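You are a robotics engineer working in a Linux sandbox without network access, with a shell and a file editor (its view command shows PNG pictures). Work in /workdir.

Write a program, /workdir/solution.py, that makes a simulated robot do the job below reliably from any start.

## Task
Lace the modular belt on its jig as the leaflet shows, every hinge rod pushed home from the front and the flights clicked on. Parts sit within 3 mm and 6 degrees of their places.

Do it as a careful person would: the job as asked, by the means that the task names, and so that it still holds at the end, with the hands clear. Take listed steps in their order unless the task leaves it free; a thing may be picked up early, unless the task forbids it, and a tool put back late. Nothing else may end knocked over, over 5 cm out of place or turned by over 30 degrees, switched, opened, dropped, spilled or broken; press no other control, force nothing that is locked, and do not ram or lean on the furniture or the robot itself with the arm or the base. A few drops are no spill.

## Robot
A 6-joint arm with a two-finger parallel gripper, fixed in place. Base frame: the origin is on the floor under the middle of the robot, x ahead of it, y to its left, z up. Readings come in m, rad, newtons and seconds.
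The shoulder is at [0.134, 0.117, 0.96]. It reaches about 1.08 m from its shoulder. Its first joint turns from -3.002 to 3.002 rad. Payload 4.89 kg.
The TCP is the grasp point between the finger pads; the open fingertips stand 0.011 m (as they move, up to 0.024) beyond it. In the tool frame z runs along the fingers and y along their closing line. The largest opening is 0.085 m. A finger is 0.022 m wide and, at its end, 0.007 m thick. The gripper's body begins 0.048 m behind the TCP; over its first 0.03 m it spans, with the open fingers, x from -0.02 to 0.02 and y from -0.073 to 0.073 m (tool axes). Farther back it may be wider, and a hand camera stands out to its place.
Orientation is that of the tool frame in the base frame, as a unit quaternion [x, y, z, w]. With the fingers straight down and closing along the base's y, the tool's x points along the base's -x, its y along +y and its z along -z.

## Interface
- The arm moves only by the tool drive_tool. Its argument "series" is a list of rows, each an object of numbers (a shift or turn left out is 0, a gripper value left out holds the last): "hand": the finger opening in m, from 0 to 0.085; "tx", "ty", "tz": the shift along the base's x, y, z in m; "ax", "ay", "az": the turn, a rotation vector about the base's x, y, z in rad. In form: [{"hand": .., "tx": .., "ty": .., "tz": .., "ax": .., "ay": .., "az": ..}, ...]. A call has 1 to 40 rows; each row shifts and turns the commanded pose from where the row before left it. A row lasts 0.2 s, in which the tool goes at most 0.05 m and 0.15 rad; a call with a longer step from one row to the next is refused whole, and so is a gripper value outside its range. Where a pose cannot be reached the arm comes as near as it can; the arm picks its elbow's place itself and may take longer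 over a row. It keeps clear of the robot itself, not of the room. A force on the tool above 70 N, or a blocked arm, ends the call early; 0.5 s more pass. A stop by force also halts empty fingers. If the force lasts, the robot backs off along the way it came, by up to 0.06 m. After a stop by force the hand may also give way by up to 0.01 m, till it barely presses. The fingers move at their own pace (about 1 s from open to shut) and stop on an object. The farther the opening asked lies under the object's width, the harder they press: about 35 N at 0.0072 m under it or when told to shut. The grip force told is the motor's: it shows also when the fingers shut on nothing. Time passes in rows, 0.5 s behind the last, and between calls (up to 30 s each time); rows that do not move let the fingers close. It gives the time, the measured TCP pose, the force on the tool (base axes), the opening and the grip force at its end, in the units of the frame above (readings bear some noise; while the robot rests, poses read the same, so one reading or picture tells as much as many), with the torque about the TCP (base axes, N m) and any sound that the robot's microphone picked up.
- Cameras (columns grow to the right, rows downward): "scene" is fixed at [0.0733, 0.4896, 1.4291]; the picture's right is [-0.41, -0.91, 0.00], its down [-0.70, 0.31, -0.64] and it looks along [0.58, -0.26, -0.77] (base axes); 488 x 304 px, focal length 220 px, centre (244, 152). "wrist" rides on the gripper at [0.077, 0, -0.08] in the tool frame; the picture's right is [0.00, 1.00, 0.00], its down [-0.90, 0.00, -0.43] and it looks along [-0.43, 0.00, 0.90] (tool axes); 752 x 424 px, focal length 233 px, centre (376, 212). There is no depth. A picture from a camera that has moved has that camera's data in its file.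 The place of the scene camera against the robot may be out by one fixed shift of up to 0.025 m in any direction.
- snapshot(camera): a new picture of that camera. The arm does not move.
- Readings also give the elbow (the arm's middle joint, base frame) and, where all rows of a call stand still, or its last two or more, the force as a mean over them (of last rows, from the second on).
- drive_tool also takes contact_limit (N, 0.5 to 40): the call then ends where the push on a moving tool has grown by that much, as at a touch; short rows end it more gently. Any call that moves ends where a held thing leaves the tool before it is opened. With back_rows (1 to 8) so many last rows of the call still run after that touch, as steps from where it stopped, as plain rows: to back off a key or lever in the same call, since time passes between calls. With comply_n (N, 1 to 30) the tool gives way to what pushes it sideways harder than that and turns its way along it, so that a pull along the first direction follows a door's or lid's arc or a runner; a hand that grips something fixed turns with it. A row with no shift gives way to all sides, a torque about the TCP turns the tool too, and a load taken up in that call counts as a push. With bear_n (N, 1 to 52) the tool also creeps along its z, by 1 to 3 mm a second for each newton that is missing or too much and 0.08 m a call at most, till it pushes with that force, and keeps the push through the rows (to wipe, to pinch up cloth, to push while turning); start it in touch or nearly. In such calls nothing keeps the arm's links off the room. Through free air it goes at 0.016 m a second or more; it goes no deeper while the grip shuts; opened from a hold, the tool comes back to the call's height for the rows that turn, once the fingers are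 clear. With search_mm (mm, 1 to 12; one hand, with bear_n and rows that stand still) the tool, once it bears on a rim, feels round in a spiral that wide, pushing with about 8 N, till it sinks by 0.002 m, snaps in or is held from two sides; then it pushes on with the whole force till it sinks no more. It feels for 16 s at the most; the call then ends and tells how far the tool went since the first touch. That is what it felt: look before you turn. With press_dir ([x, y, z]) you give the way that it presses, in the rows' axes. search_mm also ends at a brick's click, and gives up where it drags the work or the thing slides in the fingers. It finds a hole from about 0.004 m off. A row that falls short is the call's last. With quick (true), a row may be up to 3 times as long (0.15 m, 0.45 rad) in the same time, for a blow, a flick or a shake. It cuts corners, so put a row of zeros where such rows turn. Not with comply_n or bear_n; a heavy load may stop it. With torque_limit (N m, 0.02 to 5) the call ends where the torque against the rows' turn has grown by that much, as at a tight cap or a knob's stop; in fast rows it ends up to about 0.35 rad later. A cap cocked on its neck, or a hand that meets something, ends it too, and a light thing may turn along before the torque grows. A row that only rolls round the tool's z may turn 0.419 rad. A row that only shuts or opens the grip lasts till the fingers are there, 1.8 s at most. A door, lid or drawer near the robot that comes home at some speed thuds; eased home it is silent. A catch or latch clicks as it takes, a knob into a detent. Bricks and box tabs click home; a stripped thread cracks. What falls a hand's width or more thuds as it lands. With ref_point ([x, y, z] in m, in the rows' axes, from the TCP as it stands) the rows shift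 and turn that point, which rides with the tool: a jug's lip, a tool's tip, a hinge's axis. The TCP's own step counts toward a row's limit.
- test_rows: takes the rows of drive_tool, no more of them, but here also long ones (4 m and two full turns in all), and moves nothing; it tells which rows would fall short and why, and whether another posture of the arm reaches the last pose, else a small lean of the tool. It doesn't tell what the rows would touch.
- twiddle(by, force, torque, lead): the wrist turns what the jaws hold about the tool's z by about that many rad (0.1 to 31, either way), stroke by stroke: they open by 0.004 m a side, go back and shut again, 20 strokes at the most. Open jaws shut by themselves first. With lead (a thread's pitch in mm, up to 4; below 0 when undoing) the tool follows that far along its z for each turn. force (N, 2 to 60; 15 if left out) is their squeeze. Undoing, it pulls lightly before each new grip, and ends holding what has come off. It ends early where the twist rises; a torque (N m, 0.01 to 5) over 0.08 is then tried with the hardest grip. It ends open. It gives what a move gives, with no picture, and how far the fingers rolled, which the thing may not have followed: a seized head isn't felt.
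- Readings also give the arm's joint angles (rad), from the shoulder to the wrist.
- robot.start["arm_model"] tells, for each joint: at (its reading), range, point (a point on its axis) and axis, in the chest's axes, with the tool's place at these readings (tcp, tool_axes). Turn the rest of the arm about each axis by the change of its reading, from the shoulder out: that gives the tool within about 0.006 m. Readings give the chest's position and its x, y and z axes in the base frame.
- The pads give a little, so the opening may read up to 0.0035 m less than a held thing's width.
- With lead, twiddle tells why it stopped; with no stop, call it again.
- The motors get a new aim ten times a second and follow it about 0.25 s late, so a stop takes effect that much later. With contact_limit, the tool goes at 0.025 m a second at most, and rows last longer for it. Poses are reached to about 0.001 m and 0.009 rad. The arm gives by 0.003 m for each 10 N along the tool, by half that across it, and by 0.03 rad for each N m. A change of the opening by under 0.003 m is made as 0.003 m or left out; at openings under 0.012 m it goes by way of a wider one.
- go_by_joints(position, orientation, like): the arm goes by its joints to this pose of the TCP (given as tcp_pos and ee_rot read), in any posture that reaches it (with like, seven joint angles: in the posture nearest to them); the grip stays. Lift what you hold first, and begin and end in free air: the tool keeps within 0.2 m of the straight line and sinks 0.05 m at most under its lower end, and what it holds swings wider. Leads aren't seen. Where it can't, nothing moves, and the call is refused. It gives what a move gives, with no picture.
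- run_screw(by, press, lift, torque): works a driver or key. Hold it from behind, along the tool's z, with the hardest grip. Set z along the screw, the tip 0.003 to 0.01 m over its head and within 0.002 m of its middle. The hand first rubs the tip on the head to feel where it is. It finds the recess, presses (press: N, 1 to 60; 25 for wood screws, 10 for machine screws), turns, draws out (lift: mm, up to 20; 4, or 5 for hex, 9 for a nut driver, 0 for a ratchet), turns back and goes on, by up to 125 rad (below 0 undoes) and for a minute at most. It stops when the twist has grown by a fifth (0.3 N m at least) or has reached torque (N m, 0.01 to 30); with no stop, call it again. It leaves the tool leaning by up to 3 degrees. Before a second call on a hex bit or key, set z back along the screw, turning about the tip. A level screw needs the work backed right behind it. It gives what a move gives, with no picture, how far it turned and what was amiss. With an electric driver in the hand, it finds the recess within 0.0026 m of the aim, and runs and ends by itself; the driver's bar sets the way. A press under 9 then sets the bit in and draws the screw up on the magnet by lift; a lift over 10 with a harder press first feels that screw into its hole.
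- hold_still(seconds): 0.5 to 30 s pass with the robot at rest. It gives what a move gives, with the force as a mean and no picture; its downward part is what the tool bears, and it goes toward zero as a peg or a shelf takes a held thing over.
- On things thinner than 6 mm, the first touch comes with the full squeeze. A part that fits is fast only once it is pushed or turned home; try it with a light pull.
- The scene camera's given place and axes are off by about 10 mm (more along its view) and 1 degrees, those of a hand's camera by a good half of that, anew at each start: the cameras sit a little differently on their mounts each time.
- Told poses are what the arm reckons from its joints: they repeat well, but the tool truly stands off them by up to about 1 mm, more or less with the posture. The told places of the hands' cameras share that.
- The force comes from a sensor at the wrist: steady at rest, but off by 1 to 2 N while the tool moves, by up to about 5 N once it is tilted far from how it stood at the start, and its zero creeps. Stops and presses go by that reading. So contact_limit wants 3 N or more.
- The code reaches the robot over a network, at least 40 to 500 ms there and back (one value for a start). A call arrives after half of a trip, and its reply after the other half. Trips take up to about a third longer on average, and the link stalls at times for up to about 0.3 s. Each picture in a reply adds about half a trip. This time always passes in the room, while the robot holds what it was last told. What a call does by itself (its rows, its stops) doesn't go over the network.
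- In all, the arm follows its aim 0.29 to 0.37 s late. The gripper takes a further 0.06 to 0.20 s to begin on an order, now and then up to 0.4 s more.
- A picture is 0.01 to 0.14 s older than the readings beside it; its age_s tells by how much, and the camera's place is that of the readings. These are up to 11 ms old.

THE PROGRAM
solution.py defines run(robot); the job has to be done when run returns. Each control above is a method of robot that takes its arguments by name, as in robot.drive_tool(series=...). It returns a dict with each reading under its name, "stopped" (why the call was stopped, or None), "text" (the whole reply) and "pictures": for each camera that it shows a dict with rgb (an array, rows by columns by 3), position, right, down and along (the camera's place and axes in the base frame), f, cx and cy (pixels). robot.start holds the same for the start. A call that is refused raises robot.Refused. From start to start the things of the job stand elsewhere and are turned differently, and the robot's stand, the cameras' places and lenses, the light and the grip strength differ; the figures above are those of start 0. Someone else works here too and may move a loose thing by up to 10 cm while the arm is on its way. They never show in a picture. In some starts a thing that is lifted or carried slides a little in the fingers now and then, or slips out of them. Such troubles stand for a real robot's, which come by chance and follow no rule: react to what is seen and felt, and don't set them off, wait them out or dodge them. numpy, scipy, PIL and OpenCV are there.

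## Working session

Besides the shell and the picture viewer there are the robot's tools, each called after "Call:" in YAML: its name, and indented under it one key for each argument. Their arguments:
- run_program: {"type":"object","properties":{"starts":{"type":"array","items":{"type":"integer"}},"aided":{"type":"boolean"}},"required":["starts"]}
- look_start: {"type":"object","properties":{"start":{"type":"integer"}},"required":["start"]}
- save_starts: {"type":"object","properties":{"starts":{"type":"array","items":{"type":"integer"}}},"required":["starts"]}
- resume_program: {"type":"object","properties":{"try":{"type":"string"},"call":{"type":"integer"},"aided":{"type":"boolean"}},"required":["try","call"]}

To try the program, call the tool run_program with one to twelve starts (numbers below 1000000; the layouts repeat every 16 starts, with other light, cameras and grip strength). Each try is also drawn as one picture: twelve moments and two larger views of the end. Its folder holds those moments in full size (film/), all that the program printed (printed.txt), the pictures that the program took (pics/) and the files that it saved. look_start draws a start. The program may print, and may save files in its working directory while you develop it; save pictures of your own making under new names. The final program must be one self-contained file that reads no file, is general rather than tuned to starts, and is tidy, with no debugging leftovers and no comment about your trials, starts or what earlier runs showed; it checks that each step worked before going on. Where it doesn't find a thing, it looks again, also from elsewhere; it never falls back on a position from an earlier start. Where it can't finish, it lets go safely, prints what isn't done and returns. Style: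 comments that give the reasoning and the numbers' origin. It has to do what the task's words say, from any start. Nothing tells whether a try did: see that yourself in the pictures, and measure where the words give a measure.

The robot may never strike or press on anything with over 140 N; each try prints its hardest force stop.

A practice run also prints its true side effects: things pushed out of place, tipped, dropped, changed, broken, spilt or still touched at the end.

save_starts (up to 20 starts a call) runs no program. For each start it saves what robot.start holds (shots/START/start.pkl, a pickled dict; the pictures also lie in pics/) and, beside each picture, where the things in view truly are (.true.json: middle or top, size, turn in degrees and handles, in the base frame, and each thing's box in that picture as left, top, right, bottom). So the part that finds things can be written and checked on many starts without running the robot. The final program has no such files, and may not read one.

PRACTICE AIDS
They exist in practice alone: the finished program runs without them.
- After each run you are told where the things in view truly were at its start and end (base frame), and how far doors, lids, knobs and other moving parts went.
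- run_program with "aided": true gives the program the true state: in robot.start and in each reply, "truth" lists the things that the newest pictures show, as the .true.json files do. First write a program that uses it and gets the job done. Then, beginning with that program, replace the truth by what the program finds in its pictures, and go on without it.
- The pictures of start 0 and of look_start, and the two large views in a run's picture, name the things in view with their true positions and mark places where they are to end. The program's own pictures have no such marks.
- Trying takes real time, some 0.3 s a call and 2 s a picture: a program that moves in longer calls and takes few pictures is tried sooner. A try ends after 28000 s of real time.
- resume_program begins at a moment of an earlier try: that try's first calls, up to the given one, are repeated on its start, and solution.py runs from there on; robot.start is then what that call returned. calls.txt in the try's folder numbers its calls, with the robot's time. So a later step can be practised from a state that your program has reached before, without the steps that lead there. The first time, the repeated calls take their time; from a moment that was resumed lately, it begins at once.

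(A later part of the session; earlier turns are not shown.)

Call:
run_program:
  starts: [2012,2013,2014,2015,2016,2017,2018,2019,2020,2021,2022,2023]

```text
start 2012: the program ran to its end; ended at 649 s after 309 calls; force stops 0; side effects: none; picture: runs/037_start2012/film.png
truly, at the start (base frame, m): plain belt module middle [0.462, 0.612, 0.747], turned -8.0 degrees; studded belt module middle [0.177, 0.786, 0.75], turned 160.0 degrees; plain belt module middle [0.301, 0.854, 0.747], turned -125.0 degrees; studded belt module middle [0.206, 0.688, 0.75], turned -109.0 degrees; plain belt module middle [0.444, 0.742, 0.747], turned 49.0 degrees; studded belt module middle [0.416, 0.856, 0.75], turned 33.0 degrees; plain belt module middle [0.338, 0.712, 0.747], turned 147.0 degrees; hinge rod middle [0.508, 0.282, 0.759], turned -25.0 degrees; hinge rod middle [0.538, 0.268, 0.759], turned -25.0 degrees; hinge rod middle [0.569, 0.254, 0.759], turned -25.0 degrees; hinge rod middle [0.6, 0.239, 0.759], turned -25.0 degrees; hinge rod middle [0.631, 0.225, 0.759], turned -25.0 degrees; hinge rod middle [0.662, 0.211, 0.759], turned -25.0 degrees; belt flight middle [0.614, 0.542, 0.758], turned -8.0 degrees; belt flight middle [0.682, 0.487, 0.758], turned -69.0 degrees; belt flight middle [0.772, 0.321, 0.758], turned -66.0 degrees
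truly, at the end (base frame, m): plain belt module middle [0.353, 0.594, 0.771], turned -45.0 degrees; studded belt module middle [0.438, 0.509, 0.774], turned -44.0 degrees; plain belt module middle [0.524, 0.424, 0.771], turned -46.0 degrees; studded belt module middle [0.382, 0.566, 0.774], turned -44.0 degrees; plain belt module middle [0.467, 0.481, 0.771], turned -44.0 degrees; studded belt module middle [0.495, 0.453, 0.774], turned -44.0 degrees; plain belt module middle [0.41, 0.537, 0.771], turned -44.0 degrees; hinge rod middle [0.362, 0.575, 0.77], turned -45.0 degrees; hinge rod middle [0.391, 0.547, 0.77], turned -43.0 degrees; hinge rod middle [0.42, 0.519, 0.77], turned -43.0 degrees; hinge rod middle [0.448, 0.49, 0.77], turned -43.0 degrees; hinge rod middle [0.476, 0.462, 0.77], turned -44.0 degrees; hinge rod middle [0.504, 0.434, 0.77], turned -45.0 degrees; belt flight middle [0.382, 0.566, 0.797], turned 136.0 degrees; belt flight middle [0.438, 0.509, 0.797], turned 135.0 degrees; belt flight middle [0.495, 0.453, 0.797], turned -45.0 degrees
Done: seven modules are laid, six rods are home and three flights are clicked on.

start 2013: the program ran to its end; ended at 768 s after 335 calls; force stops 0; side effects: none; picture: runs/037_start2013/film.png
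truly, at the start (base frame, m): plain belt module middle [0.322, 0.632, 0.747], turned 143.0 degrees; studded belt module middle [0.506, 0.644, 0.75], turned 36.0 degrees; plain belt module middle [0.375, 0.892, 0.747], turned -33.0 degrees; studded belt module middle [0.427, 0.826, 0.75], turned 35.0 degrees; plain belt module middle [0.369, 0.465, 0.747], turned -34.0 degrees; studded belt module middle [0.309, 0.794, 0.75], turned -117.0 degrees; plain belt module middle [0.118, 0.693, 0.747], turned -33.0 degrees; hinge rod middle [0.5, 0.298, 0.759], turned -14.0 degrees; hinge rod middle [0.532, 0.29, 0.759], turned -14.0 degrees; hinge rod middle [0.565, 0.281, 0.759], turned -14.0 degrees; hinge rod middle [0.598, 0.273, 0.759], turned -14.0 degrees; hinge rod middle [0.631, 0.265, 0.759], turned -14.0 degrees; hinge rod middle [0.664, 0.256, 0.759], turned -14.0 degrees; belt flight middle [0.657, 0.523, 0.758], turned -52.0 degrees; belt flight middle [0.755, 0.434, 0.758], turned -15.0 degrees; belt flight middle [0.742, 0.218, 0.758], turned -22.0 degrees
truly, at the end (base frame, m): plain belt module middle [0.445, 0.503, 0.771], turned -45.0 degrees; studded belt module middle [0.417, 0.531, 0.774], turned -45.0 degrees; plain belt module middle [0.559, 0.389, 0.771], turned -45.0 degrees; studded belt module middle [0.474, 0.474, 0.774], turned -44.0 degrees; plain belt module middle [0.389, 0.559, 0.771], turned -44.0 degrees; studded belt module middle [0.531, 0.417, 0.774], turned -44.0 degrees; plain belt module middle [0.502, 0.446, 0.771], turned -44.0 degrees; hinge rod middle [0.399, 0.54, 0.77], turned -43.0 degrees; hinge rod middle [0.427, 0.512, 0.77], turned -44.0 degrees; hinge rod middle [0.455, 0.483, 0.77], turned -44.0 degrees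; hinge rod middle [0.484, 0.455, 0.77], turned -43.0 degrees; hinge rod middle [0.512, 0.427, 0.77], turned -44.0 degrees; hinge rod middle [0.54, 0.398, 0.77], turned -43.0 degrees; belt flight middle [0.417, 0.531, 0.797], turned -46.0 degrees; belt flight middle [0.474, 0.474, 0.797], turned -45.0 degrees; belt flight middle [0.531, 0.417, 0.797], turned -45.0 degrees
Looking again: there is no room to take a plain module.
Done: seven modules are laid, six rods are home and three flights are clicked on.

start 2014: the program ran to its end; ended at 695 s after 327 calls; force stops 0; side effects: none; picture: runs/037_start2014/film.png
truly, at the start (base frame, m): plain belt module middle [0.271, 0.685, 0.747], turned -152.0 degrees; studded belt module middle [0.207, 0.749, 0.75], turned -84.0 degrees; plain belt module middle [0.492, 0.555, 0.747], turned 125.0 degrees; studded belt module middle [0.32, 0.427, 0.75], turned -147.0 degrees; plain belt module middle [0.173, 0.562, 0.747], turned 1.0 degrees; studded belt module middle [0.391, 0.619, 0.75], turned -27.0 degrees; plain belt module middle [0.304, 0.795, 0.747], turned 78.0 degrees; hinge rod middle [0.489, 0.225, 0.759], turned -21.0 degrees; hinge rod middle [0.521, 0.213, 0.759], turned -21.0 degrees; hinge rod middle [0.553, 0.2, 0.759], turned -21.0 degrees; hinge rod middle [0.584, 0.188, 0.759], turned -21.0 degrees; hinge rod middle [0.616, 0.175, 0.759], turned -21.0 degrees; belt flight middle [0.621, 0.395, 0.758], turned -68.0 degrees; belt flight middle [0.687, 0.367, 0.758], turned -16.0 degrees; belt flight middle [0.638, 0.294, 0.758], turned -43.0 degrees
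truly, at the end (base frame, m): plain belt module middle [0.467, 0.411, 0.771], turned -45.0 degrees; studded belt module middle [0.495, 0.382, 0.774], turned -45.0 degrees; plain belt module middle [0.354, 0.523, 0.771], turned -43.0 degrees; studded belt module middle [0.382, 0.495, 0.774], turned -45.0 degrees; plain belt module middle [0.41, 0.467, 0.771], turned -44.0 degrees; studded belt module middle [0.439, 0.439, 0.774], turned -45.0 degrees; plain belt module middle [0.523, 0.354, 0.771], turned -45.0 degrees; hinge rod middle [0.364, 0.505, 0.77], turned -44.0 degrees; hinge rod middle [0.392, 0.476, 0.77], turned -45.0 degrees; hinge rod middle [0.42, 0.448, 0.77], turned -43.0 degrees; hinge rod middle [0.448, 0.419, 0.77], turned -45.0 degrees; hinge rod middle [0.476, 0.392, 0.77], turned -44.0 degrees; hinge rod middle [0.504, 0.364, 0.77], turned -45.0 degrees; belt flight middle [0.382, 0.495, 0.797], turned 135.0 degrees; belt flight middle [0.495, 0.382, 0.797], turned -45.0 degrees; belt flight middle [0.439, 0.439, 0.797], turned -45.0 degrees
Looking again: a plain module is no longer where it was.
Done: seven modules are laid, six rods are home and three flights are clicked on.

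start 2015: the program ran to its end; ended at 961 s after 382 calls; force stops 0; side effects: none; picture: runs/037_start2015/film.png
truly, at the start (base frame, m): plain belt module middle [0.324, 0.823, 0.747], turned -147.0 degrees; studded belt module middle [0.225, 0.68, 0.75], turned -68.0 degrees; plain belt module middle [0.308, 0.446, 0.747], turned -19.0 degrees; studded belt module middle [0.151, 0.792, 0.75], turned 162.0 degrees; plain belt module middle [0.497, 0.646, 0.747], turned -135.0 degrees; studded belt module middle [0.133, 0.642, 0.75], turned -116.0 degrees; plain belt module middle [0.249, 0.554, 0.747], turned 137.0 degrees; hinge rod middle [0.573, 0.198, 0.759], turned -48.0 degrees; hinge rod middle [0.595, 0.172, 0.759], turned -48.0 degrees; hinge rod middle [0.618, 0.147, 0.759], turned -48.0 degrees; belt flight middle [0.595, 0.465, 0.747], turned -93.0 degrees; belt flight middle [0.751, 0.44, 0.758], turned -46.0 degrees; belt flight middle [0.849, 0.341, 0.758], turned -20.0 degrees
truly, at the end (base frame, m): plain belt module middle [0.559, 0.389, 0.771], turned -45.0 degrees; studded belt module middle [0.417, 0.531, 0.774], turned -45.0 degrees; plain belt module middle [0.446, 0.502, 0.771], turned -44.0 degrees; studded belt module middle [0.53, 0.417, 0.774], turned -43.0 degrees; plain belt module middle [0.389, 0.559, 0.771], turned -44.0 degrees; studded belt module middle [0.474, 0.474, 0.774], turned -45.0 degrees; plain belt module middle [0.502, 0.446, 0.771], turned -45.0 degrees; hinge rod middle [0.398, 0.54, 0.77], turned -43.0 degrees; hinge rod middle [0.427, 0.512, 0.77], turned -43.0 degrees; hinge rod middle [0.455, 0.484, 0.77], turned -43.0 degrees; hinge rod middle [0.483, 0.455, 0.77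], turned -45.0 degrees; hinge rod middle [0.511, 0.427, 0.77], turned -44.0 degrees; hinge rod middle [0.54, 0.399, 0.77], turned -44.0 degrees; belt flight middle [0.53, 0.417, 0.797], turned 136.0 degrees; belt flight middle [0.417, 0.531, 0.797], turned -44.0 degrees; belt flight middle [0.474, 0.474, 0.797], turned -45.0 degrees
Looking again: a plain module is no longer where it was.
Looking again: a part slipped out of the fingers.
Done: seven modules are laid, six rods are home and three flights are clicked on.

start 2016: the program ran to its end; ended at 786 s after 337 calls; force stops 0; side effects: none; picture: runs/037_start2016/film.png
truly, at the start (base frame, m): plain belt module middle [0.371, 0.47, 0.747], turned 27.0 degrees; studded belt module middle [0.486, 0.637, 0.75], turned -89.0 degrees; plain belt module middle [0.339, 0.652, 0.747], turned -61.0 degrees; studded belt module middle [0.263, 0.589, 0.75], turned -43.0 degrees; plain belt module middle [0.425, 0.845, 0.747], turned -68.0 degrees; studded belt module middle [0.415, 0.377, 0.75], turned -97.0 degrees; plain belt module middle [0.604, 0.446, 0.747], turned 97.0 degrees; hinge rod middle [0.571, 0.229, 0.759], turned -56.0 degrees; hinge rod middle [0.59, 0.2, 0.759], turned -56.0 degrees; hinge rod middle [0.609, 0.172, 0.759], turned -56.0 degrees; hinge rod middle [0.628, 0.144, 0.759], turned -56.0 degrees; hinge rod middle [0.647, 0.116, 0.759], turned -56.0 degrees; hinge rod middle [0.666, 0.088, 0.759], turned -56.0 degrees; belt flight middle [0.715, 0.428, 0.747], turned -152.0 degrees; belt flight middle [0.754, 0.282, 0.758], turned -70.0 degrees; belt flight middle [0.784, 0.144, 0.758], turned -61.0 degrees
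truly, at the end (base frame, m): plain belt module middle [0.424, 0.524, 0.771], turned -45.0 degrees; studded belt module middle [0.509, 0.439, 0.774], turned -44.0 degrees; plain belt module middle [0.537, 0.41, 0.771], turned -44.0 degrees; studded belt module middle [0.566, 0.382, 0.774], turned -45.0 degrees; plain belt module middle [0.594, 0.354, 0.771], turned -45.0 degrees; studded belt module middle [0.453, 0.495, 0.774], turned -45.0 degrees; plain belt module middle [0.481, 0.467, 0.771], turned -45.0 degrees; hinge rod middle [0.434, 0.505, 0.77], turned -46.0 degrees; hinge rod middle [0.462, 0.476, 0.77], turned -44.0 degrees; hinge rod middle [0.49, 0.448, 0.77], turned -45.0 degrees; hinge rod middle [0.519, 0.42, 0.77], turned -44.0 degrees; hinge rod middle [0.547, 0.391, 0.77], turned -43.0 degrees; hinge rod middle [0.575, 0.363, 0.77], turned -44.0 degrees; belt flight middle [0.566, 0.382, 0.797], turned -45.0 degrees; belt flight middle [0.453, 0.495, 0.797], turned -45.0 degrees; belt flight middle [0.509, 0.439, 0.797], turned -45.0 degrees
Done: seven modules are laid, six rods are home and three flights are clicked on.

start 2017: the program ran to its end; ended at 854 s after 372 calls; force stops 0; side effects: none; picture: runs/037_start2017/film.png
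truly, at the start (base frame, m): plain belt module middle [0.168, 0.578, 0.747], turned 52.0 degrees; studded belt module middle [0.021, 0.718, 0.75], turned 150.0 degrees; plain belt module middle [0.31, 0.429, 0.747], turned 119.0 degrees; studded belt module middle [0.263, 0.737, 0.75], turned -145.0 degrees; plain belt module middle [0.367, 0.623, 0.747], turned 17.0 degrees; studded belt module middle [0.471, 0.538, 0.75], turned 53.0 degrees; plain belt module middle [0.307, 0.882, 0.747], turned 147.0 degrees; hinge rod middle [0.386, 0.32, 0.759], turned -25.0 degrees; hinge rod middle [0.417, 0.306, 0.759], turned -25.0 degrees; hinge rod middle [0.447, 0.291, 0.759], turned -25.0 degrees; hinge rod middle [0.478, 0.276, 0.759], turned -25.0 degrees; hinge rod middle [0.509, 0.262, 0.759], turned -25.0 degrees; hinge rod middle [0.54, 0.247, 0.759], turned -25.0 degrees; belt flight middle [0.546, 0.398, 0.758], turned -43.0 degrees; belt flight middle [0.638, 0.39, 0.758], turned -60.0 degrees; belt flight middle [0.649, 0.307, 0.758], turned -40.0 degrees
truly, at the end (base frame, m): plain belt module middle [0.397, 0.481, 0.771], turned -45.0 degrees; studded belt module middle [0.424, 0.452, 0.774], turned -45.0 degrees; plain belt module middle [0.339, 0.538, 0.771], turned -44.0 degrees; studded belt module middle [0.368, 0.51, 0.774], turned -45.0 degrees; plain belt module middle [0.283, 0.595, 0.771], turned -45.0 degrees; studded belt module middle [0.311, 0.566, 0.774], turned -45.0 degrees; plain belt module middle [0.453, 0.424, 0.771], turned -45.0 degrees; hinge rod middle [0.292, 0.576, 0.77], turned -45.0 degrees; hinge rod middle [0.32, 0.547, 0.77], turned -44.0 degrees; hinge rod middle [0.349, 0.519, 0.77], turned -44.0 degrees; hinge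 rod middle [0.377, 0.491, 0.77], turned -45.0 degrees; hinge rod middle [0.406, 0.462, 0.77], turned -44.0 degrees; hinge rod middle [0.434, 0.433, 0.77], turned -45.0 degrees; belt flight middle [0.311, 0.566, 0.797], turned 135.0 degrees; belt flight middle [0.368, 0.51, 0.797], turned 135.0 degrees; belt flight middle [0.424, 0.452, 0.797], turned -45.0 degrees
Looking again: a part slipped out of the fingers.
Looking again: a part slipped out of the fingers.
Done: seven modules are laid, six rods are home and three flights are clicked on.

start 2018: the program ran to its end; ended at 693 s after 320 calls; force stops 0; side effects: none; picture: runs/037_start2018/film.png
truly, at the start (base frame, m): plain belt module middle [0.29, 0.85, 0.747], turned 114.0 degrees; studded belt module middle [0.395, 0.532, 0.75], turned -151.0 degrees; plain belt module middle [0.311, 0.596, 0.747], turned -86.0 degrees; studded belt module middle [0.513, 0.697, 0.75], turned 179.0 degrees; plain belt module middle [0.527, 0.912, 0.747], turned -4.0 degrees; studded belt module middle [0.628, 0.617, 0.75], turned 114.0 degrees; plain belt module middle [0.344, 0.97, 0.747], turned -87.0 degrees; hinge rod middle [0.63, 0.406, 0.759], turned -71.0 degrees; hinge rod middle [0.641, 0.374, 0.759], turned -71.0 degrees; hinge rod middle [0.652, 0.342, 0.759], turned -71.0 degrees; hinge rod middle [0.663, 0.31, 0.759], turned -71.0 degrees; hinge rod middle [0.674, 0.278, 0.759], turned -71.0 degrees; hinge rod middle [0.685, 0.246, 0.759], turned -71.0 degrees; belt flight middle [0.781, 0.549, 0.758], turned -15.0 degrees; belt flight middle [0.698, 0.516, 0.758], turned -57.0 degrees; belt flight middle [0.815, 0.47, 0.758], turned -67.0 degrees
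truly, at the end (base frame, m): plain belt module middle [0.481, 0.608, 0.771], turned -44.0 degrees; studded belt module middle [0.509, 0.58, 0.774], turned -45.0 degrees; plain belt module middle [0.424, 0.665, 0.771], turned -45.0 degrees; studded belt module middle [0.452, 0.636, 0.774], turned -45.0 degrees; plain belt module middle [0.594, 0.495, 0.771], turned -45.0 degrees; studded belt module middle [0.566, 0.524, 0.774], turned -44.0 degrees; plain belt module middle [0.537, 0.552, 0.771], turned -45.0 degrees; hinge rod middle [0.434, 0.646, 0.77], turned -43.0 degrees; hinge rod middle [0.462, 0.618, 0.77], turned -43.0 degrees; hinge rod middle [0.491, 0.589, 0.77], turned -43.0 degrees; hinge rod middle [0.518, 0.562, 0.77], turned -45.0 degrees; hinge rod middle [0.546, 0.533, 0.77], turned -44.0 degrees; hinge rod middle [0.575, 0.505, 0.77], turned -45.0 degrees; belt flight middle [0.509, 0.58, 0.797], turned -45.0 degrees; belt flight middle [0.452, 0.636, 0.797], turned 135.0 degrees; belt flight middle [0.566, 0.524, 0.797], turned -45.0 degrees
Done: seven modules are laid, six rods are home and three flights are clicked on.

start 2019: the program ran to its end; ended at 819 s after 355 calls; force stops 0; side effects: none; picture: runs/037_start2019/film.png
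truly, at the start (base frame, m): plain belt module middle [0.118, 0.527, 0.747], turned 37.0 degrees; studded belt module middle [0.266, 0.836, 0.75], turned 112.0 degrees; plain belt module middle [0.055, 0.707, 0.747], turned -54.0 degrees; studded belt module middle [0.121, 0.821, 0.75], turned 152.0 degrees; plain belt module middle [0.404, 0.585, 0.747], turned 173.0 degrees; studded belt module middle [0.205, 0.556, 0.75], turned -33.0 degrees; plain belt module middle [0.163, 0.672, 0.747], turned -178.0 degrees; hinge rod middle [0.53, 0.308, 0.759], turned -40.0 degrees; hinge rod middle [0.556, 0.286, 0.759], turned -40.0 degrees; hinge rod middle [0.582, 0.264, 0.759], turned -40.0 degrees; hinge rod middle [0.608, 0.242, 0.759], turned -40.0 degrees; belt flight middle [0.537, 0.42, 0.751], turned 58.0 degrees; belt flight middle [0.635, 0.349, 0.758], turned -54.0 degrees; belt flight middle [0.68, 0.295, 0.758], turned -46.0 degrees
truly, at the end (base frame, m): plain belt module middle [0.339, 0.538, 0.771], turned -45.0 degrees; studded belt module middle [0.368, 0.509, 0.774], turned -43.0 degrees; plain belt module middle [0.453, 0.424, 0.771], turned -46.0 degrees; studded belt module middle [0.424, 0.452, 0.774], turned -44.0 degrees; plain belt module middle [0.283, 0.594, 0.771], turned -45.0 degrees; studded belt module middle [0.311, 0.566, 0.774], turned -45.0 degrees; plain belt module middle [0.396, 0.481, 0.771], turned -45.0 degrees; hinge rod middle [0.292, 0.575, 0.77], turned -46.0 degrees; hinge rod middle [0.32, 0.547, 0.77], turned -46.0 degrees; hinge rod middle [0.349, 0.518, 0.77], turned -43.0 degrees; hinge rod middle [0.378, 0.491, 0.77], turned -44.0 degrees; hinge rod middle [0.405, 0.462, 0.77], turned -44.0 degrees; hinge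 rod middle [0.434, 0.434, 0.77], turned -45.0 degrees; belt flight middle [0.424, 0.452, 0.797], turned -44.0 degrees; belt flight middle [0.311, 0.566, 0.797], turned 135.0 degrees; belt flight middle [0.368, 0.509, 0.797], turned 137.0 degrees
Done: seven modules are laid, six rods are home and three flights are clicked on.

start 2020: the program ran to its end; ended at 675 s after 323 calls; force stops 0; side effects: none; picture: runs/037_start2020/film.png
truly, at the start (base frame, m): plain belt module middle [0.425, 0.628, 0.747], turned 70.0 degrees; studded belt module middle [0.237, 0.526, 0.75], turned 165.0 degrees; plain belt module middle [0.309, 0.649, 0.747], turned -76.0 degrees; studded belt module middle [0.297, 0.459, 0.75], turned -35.0 degrees; plain belt module middle [0.63, 0.512, 0.747], turned 145.0 degrees; studded belt module middle [0.134, 0.759, 0.75], turned 25.0 degrees; plain belt module middle [0.517, 0.82, 0.747], turned -42.0 degrees; hinge rod middle [0.558, 0.222, 0.759], turned -56.0 degrees; hinge rod middle [0.577, 0.194, 0.759], turned -56.0 degrees; hinge rod middle [0.596, 0.166, 0.759], turned -56.0 degrees; hinge rod middle [0.615, 0.138, 0.759], turned -56.0 degrees; hinge rod middle [0.634, 0.11, 0.759], turned -56.0 degrees; hinge rod middle [0.653, 0.081, 0.759], turned -56.0 degrees; belt flight middle [0.682, 0.332, 0.758], turned -81.0 degrees; belt flight middle [0.752, 0.396, 0.758], turned -43.0 degrees; belt flight middle [0.864, 0.267, 0.758], turned -17.0 degrees
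truly, at the end (base frame, m): plain belt module middle [0.389, 0.488, 0.771], turned -45.0 degrees; studded belt module middle [0.474, 0.403, 0.774], turned -45.0 degrees; plain belt module middle [0.502, 0.375, 0.771], turned -45.0 degrees; studded belt module middle [0.417, 0.46, 0.774], turned -45.0 degrees; plain belt module middle [0.446, 0.431, 0.771], turned -44.0 degrees; studded belt module middle [0.531, 0.347, 0.774], turned -45.0 degrees; plain belt module middle [0.559, 0.318, 0.771], turned -45.0 degrees; hinge rod middle [0.398, 0.47, 0.77], turned -45.0 degrees; hinge rod middle [0.427, 0.44, 0.77], turned -44.0 degrees; hinge rod middle [0.455, 0.412, 0.77], turned -46.0 degrees; hinge rod middle [0.483, 0.385, 0.77], turned -45.0 degrees; hinge rod middle [0.511, 0.356, 0.77], turned -45.0 degrees; hinge rod middle [0.54, 0.328, 0.77], turned -45.0 degrees; belt flight middle [0.417, 0.46, 0.797], turned 134.0 degrees; belt flight middle [0.474, 0.403, 0.797], turned -45.0 degrees; belt flight middle [0.531, 0.347, 0.797], turned -45.0 degrees
Looking again: there is no room to take a plain module.
Done: seven modules are laid, six rods are home and three flights are clicked on.

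start 2021: the program ran to its end; ended at 1180 s after 479 calls; force stops 0; side effects: none; picture: runs/037_start2021/film.png
truly, at the start (base frame, m): plain belt module middle [0.432, 0.711, 0.747], turned 44.0 degrees; studded belt module middle [0.264, 0.701, 0.75], turned -4.0 degrees; plain belt module middle [0.56, 0.658, 0.747], turned -19.0 degrees; studded belt module middle [0.449, 0.423, 0.75], turned 162.0 degrees; plain belt module middle [0.367, 0.486, 0.747], turned 42.0 degrees; studded belt module middle [0.193, 0.821, 0.75], turned 85.0 degrees; plain belt module middle [0.389, 0.84, 0.747], turned -80.0 degrees; hinge rod middle [0.705, 0.308, 0.759], turned -80.0 degrees; hinge rod middle [0.711, 0.274, 0.759], turned -80.0 degrees; hinge rod middle [0.717, 0.241, 0.759], turned -80.0 degrees; hinge rod middle [0.723, 0.207, 0.759], turned -80.0 degrees; hinge rod middle [0.729, 0.174, 0.759], turned -80.0 degrees; hinge rod middle [0.735, 0.141, 0.759], turned -80.0 degrees; belt flight middle [0.706, 0.51, 0.758], turned -20.0 degrees; belt flight middle [0.78, 0.454, 0.758], turned -23.0 degrees; belt flight middle [0.88, 0.41, 0.758], turned -13.0 degrees
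truly, at the end (base frame, m): plain belt module middle [0.424, 0.594, 0.771], turned -45.0 degrees; studded belt module middle [0.509, 0.509, 0.774], turned -44.0 degrees; plain belt module middle [0.537, 0.481, 0.771], turned -44.0 degrees; studded belt module middle [0.453, 0.566, 0.774], turned -44.0 degrees; plain belt module middle [0.481, 0.537, 0.771], turned -44.0 degrees; studded belt module middle [0.566, 0.453, 0.774], turned -44.0 degrees; plain belt module middle [0.595, 0.424, 0.771], turned -45.0 degrees; hinge rod middle [0.433, 0.575, 0.77], turned -44.0 degrees; hinge rod middle [0.462, 0.547, 0.77], turned -45.0 degrees; hinge rod middle [0.49, 0.519, 0.77], turned -44.0 degrees; hinge rod middle [0.518, 0.49, 0.77], turned -44.0 degrees; hinge rod middle [0.546, 0.462, 0.77], turned -44.0 degrees; hinge rod middle [0.576, 0.434, 0.77], turned -45.0 degrees; belt flight middle [0.453, 0.566, 0.797], turned -45.0 degrees; belt flight middle [0.509, 0.509, 0.797], turned -45.0 degrees; belt flight middle [0.566, 0.453, 0.797], turned -45.0 degrees
Looking again: a part slipped out of the fingers.
Looking again: a studded module is not seen in its place.
Looking again: a part slipped out of the fingers.
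Done: seven modules are laid, six rods are home and three flights are clicked on.

start 2022: the program ran to its end; ended at 826 s after 361 calls; force stops 0; side effects: none; picture: runs/037_start2022/film.png
truly, at the start (base frame, m): plain belt module middle [0.274, 0.873, 0.747], turned 146.0 degrees; studded belt module middle [0.343, 0.445, 0.75], turned 178.0 degrees; plain belt module middle [0.093, 0.864, 0.747], turned -172.0 degrees; studded belt module middle [0.236, 0.538, 0.75], turned -142.0 degrees; plain belt module middle [0.501, 0.647, 0.747], turned 69.0 degrees; studded belt module middle [0.169, 0.582, 0.75], turned 136.0 degrees; plain belt module middle [0.269, 0.72, 0.747], turned 77.0 degrees; hinge rod middle [0.627, 0.31, 0.759], turned -80.0 degrees; hinge rod middle [0.633, 0.277, 0.759], turned -80.0 degrees; hinge rod middle [0.639, 0.244, 0.759], turned -80.0 degrees; hinge rod middle [0.645, 0.21, 0.759], turned -80.0 degrees; hinge rod middle [0.651, 0.177, 0.759], turned -80.0 degrees; hinge rod middle [0.657, 0.143, 0.759], turned -80.0 degrees; belt flight middle [0.699, 0.495, 0.747], turned 21.0 degrees; belt flight middle [0.761, 0.407, 0.758], turned -37.0 degrees; belt flight middle [0.804, 0.354, 0.758], turned -46.0 degrees
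truly, at the end (base frame, m): plain belt module middle [0.467, 0.481, 0.771], turned -44.0 degrees; studded belt module middle [0.381, 0.566, 0.774], turned -45.0 degrees; plain belt module middle [0.523, 0.424, 0.771], turned -45.0 degrees; studded belt module middle [0.439, 0.509, 0.774], turned -44.0 degrees; plain belt module middle [0.41, 0.537, 0.771], turned -44.0 degrees; studded belt module middle [0.495, 0.453, 0.774], turned -44.0 degrees; plain belt module middle [0.354, 0.594, 0.771], turned -44.0 degrees; hinge rod middle [0.363, 0.575, 0.77], turned -46.0 degrees; hinge rod middle [0.391, 0.547, 0.77], turned -44.0 degrees; hinge rod middle [0.42, 0.519, 0.77], turned -44.0 degrees; hinge rod middle [0.448, 0.49, 0.77], turned -45.0 degrees; hinge rod middle [0.476, 0.462, 0.77], turned -43.0 degrees; hinge rod middle [0.505, 0.434, 0.77], turned -45.0 degrees; belt flight middle [0.495, 0.453, 0.797], turned -45.0 degrees; belt flight middle [0.381, 0.566, 0.797], turned 135.0 degrees; belt flight middle [0.439, 0.509, 0.797], turned -45.0 degrees
Looking again: a plain module is no longer where it was.
Done: seven modules are laid, six rods are home and three flights are clicked on.

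start 2023: the program ran to its end; ended at 845 s after 375 calls; force stops 0; side effects: none; picture: runs/037_start2023/film.png
truly, at the start (base frame, m): plain belt module middle [0.436, 0.52, 0.747], turned 81.0 degrees; studded belt module middle [0.241, 0.888, 0.75], turned -99.0 degrees; plain belt module middle [0.136, 0.932, 0.747], turned 42.0 degrees; studded belt module middle [0.275, 0.736, 0.75], turned 59.0 degrees; plain belt module middle [0.466, 0.744, 0.747], turned -124.0 degrees; studded belt module middle [0.398, 0.845, 0.75], turned 119.0 degrees; plain belt module middle [0.147, 0.741, 0.747], turned -110.0 degrees; hinge rod middle [0.524, 0.377, 0.759], turned -54.0 degrees; hinge rod middle [0.544, 0.349, 0.759], turned -54.0 degrees; hinge rod middle [0.564, 0.322, 0.759], turned -54.0 degrees; hinge rod middle [0.584, 0.294, 0.759], turned -54.0 degrees; hinge rod middle [0.604, 0.267, 0.759], turned -54.0 degrees; hinge rod middle [0.624, 0.239, 0.759], turned -54.0 degrees; belt flight middle [0.642, 0.538, 0.751], turned 45.0 degrees; belt flight middle [0.691, 0.372, 0.758], turned -35.0 degrees; belt flight middle [0.781, 0.482, 0.758], turned -19.0 degrees
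truly, at the end (base frame, m): plain belt module middle [0.446, 0.644, 0.771], turned -45.0 degrees; studded belt module middle [0.53, 0.559, 0.774], turned -45.0 degrees; plain belt module middle [0.559, 0.53, 0.771], turned -45.0 degrees; studded belt module middle [0.418, 0.672, 0.774], turned -45.0 degrees; plain belt module middle [0.389, 0.7, 0.771], turned -43.0 degrees; studded belt module middle [0.474, 0.615, 0.774], turned -45.0 degrees; plain belt module middle [0.502, 0.587, 0.771], turned -44.0 degrees; hinge rod middle [0.399, 0.682, 0.77], turned -44.0 degrees; hinge rod middle [0.427, 0.654, 0.77], turned -45.0 degrees; hinge rod middle [0.456, 0.624, 0.77], turned -45.0 degrees; hinge rod middle [0.483, 0.595, 0.77], turned -44.0 degrees; hinge rod middle [0.512, 0.568, 0.77], turned -44.0 degrees; hinge rod middle [0.54, 0.539, 0.77], turned -45.0 degrees; belt flight middle [0.53, 0.559, 0.797], turned 135.0 degrees; belt flight middle [0.418, 0.672, 0.797], turned 135.0 degrees; belt flight middle [0.474, 0.615, 0.797], turned 135.0 degrees
Looking again: a flight is no longer where it was.
Done: seven modules are laid, six rods are home and three flights are clicked on.
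```

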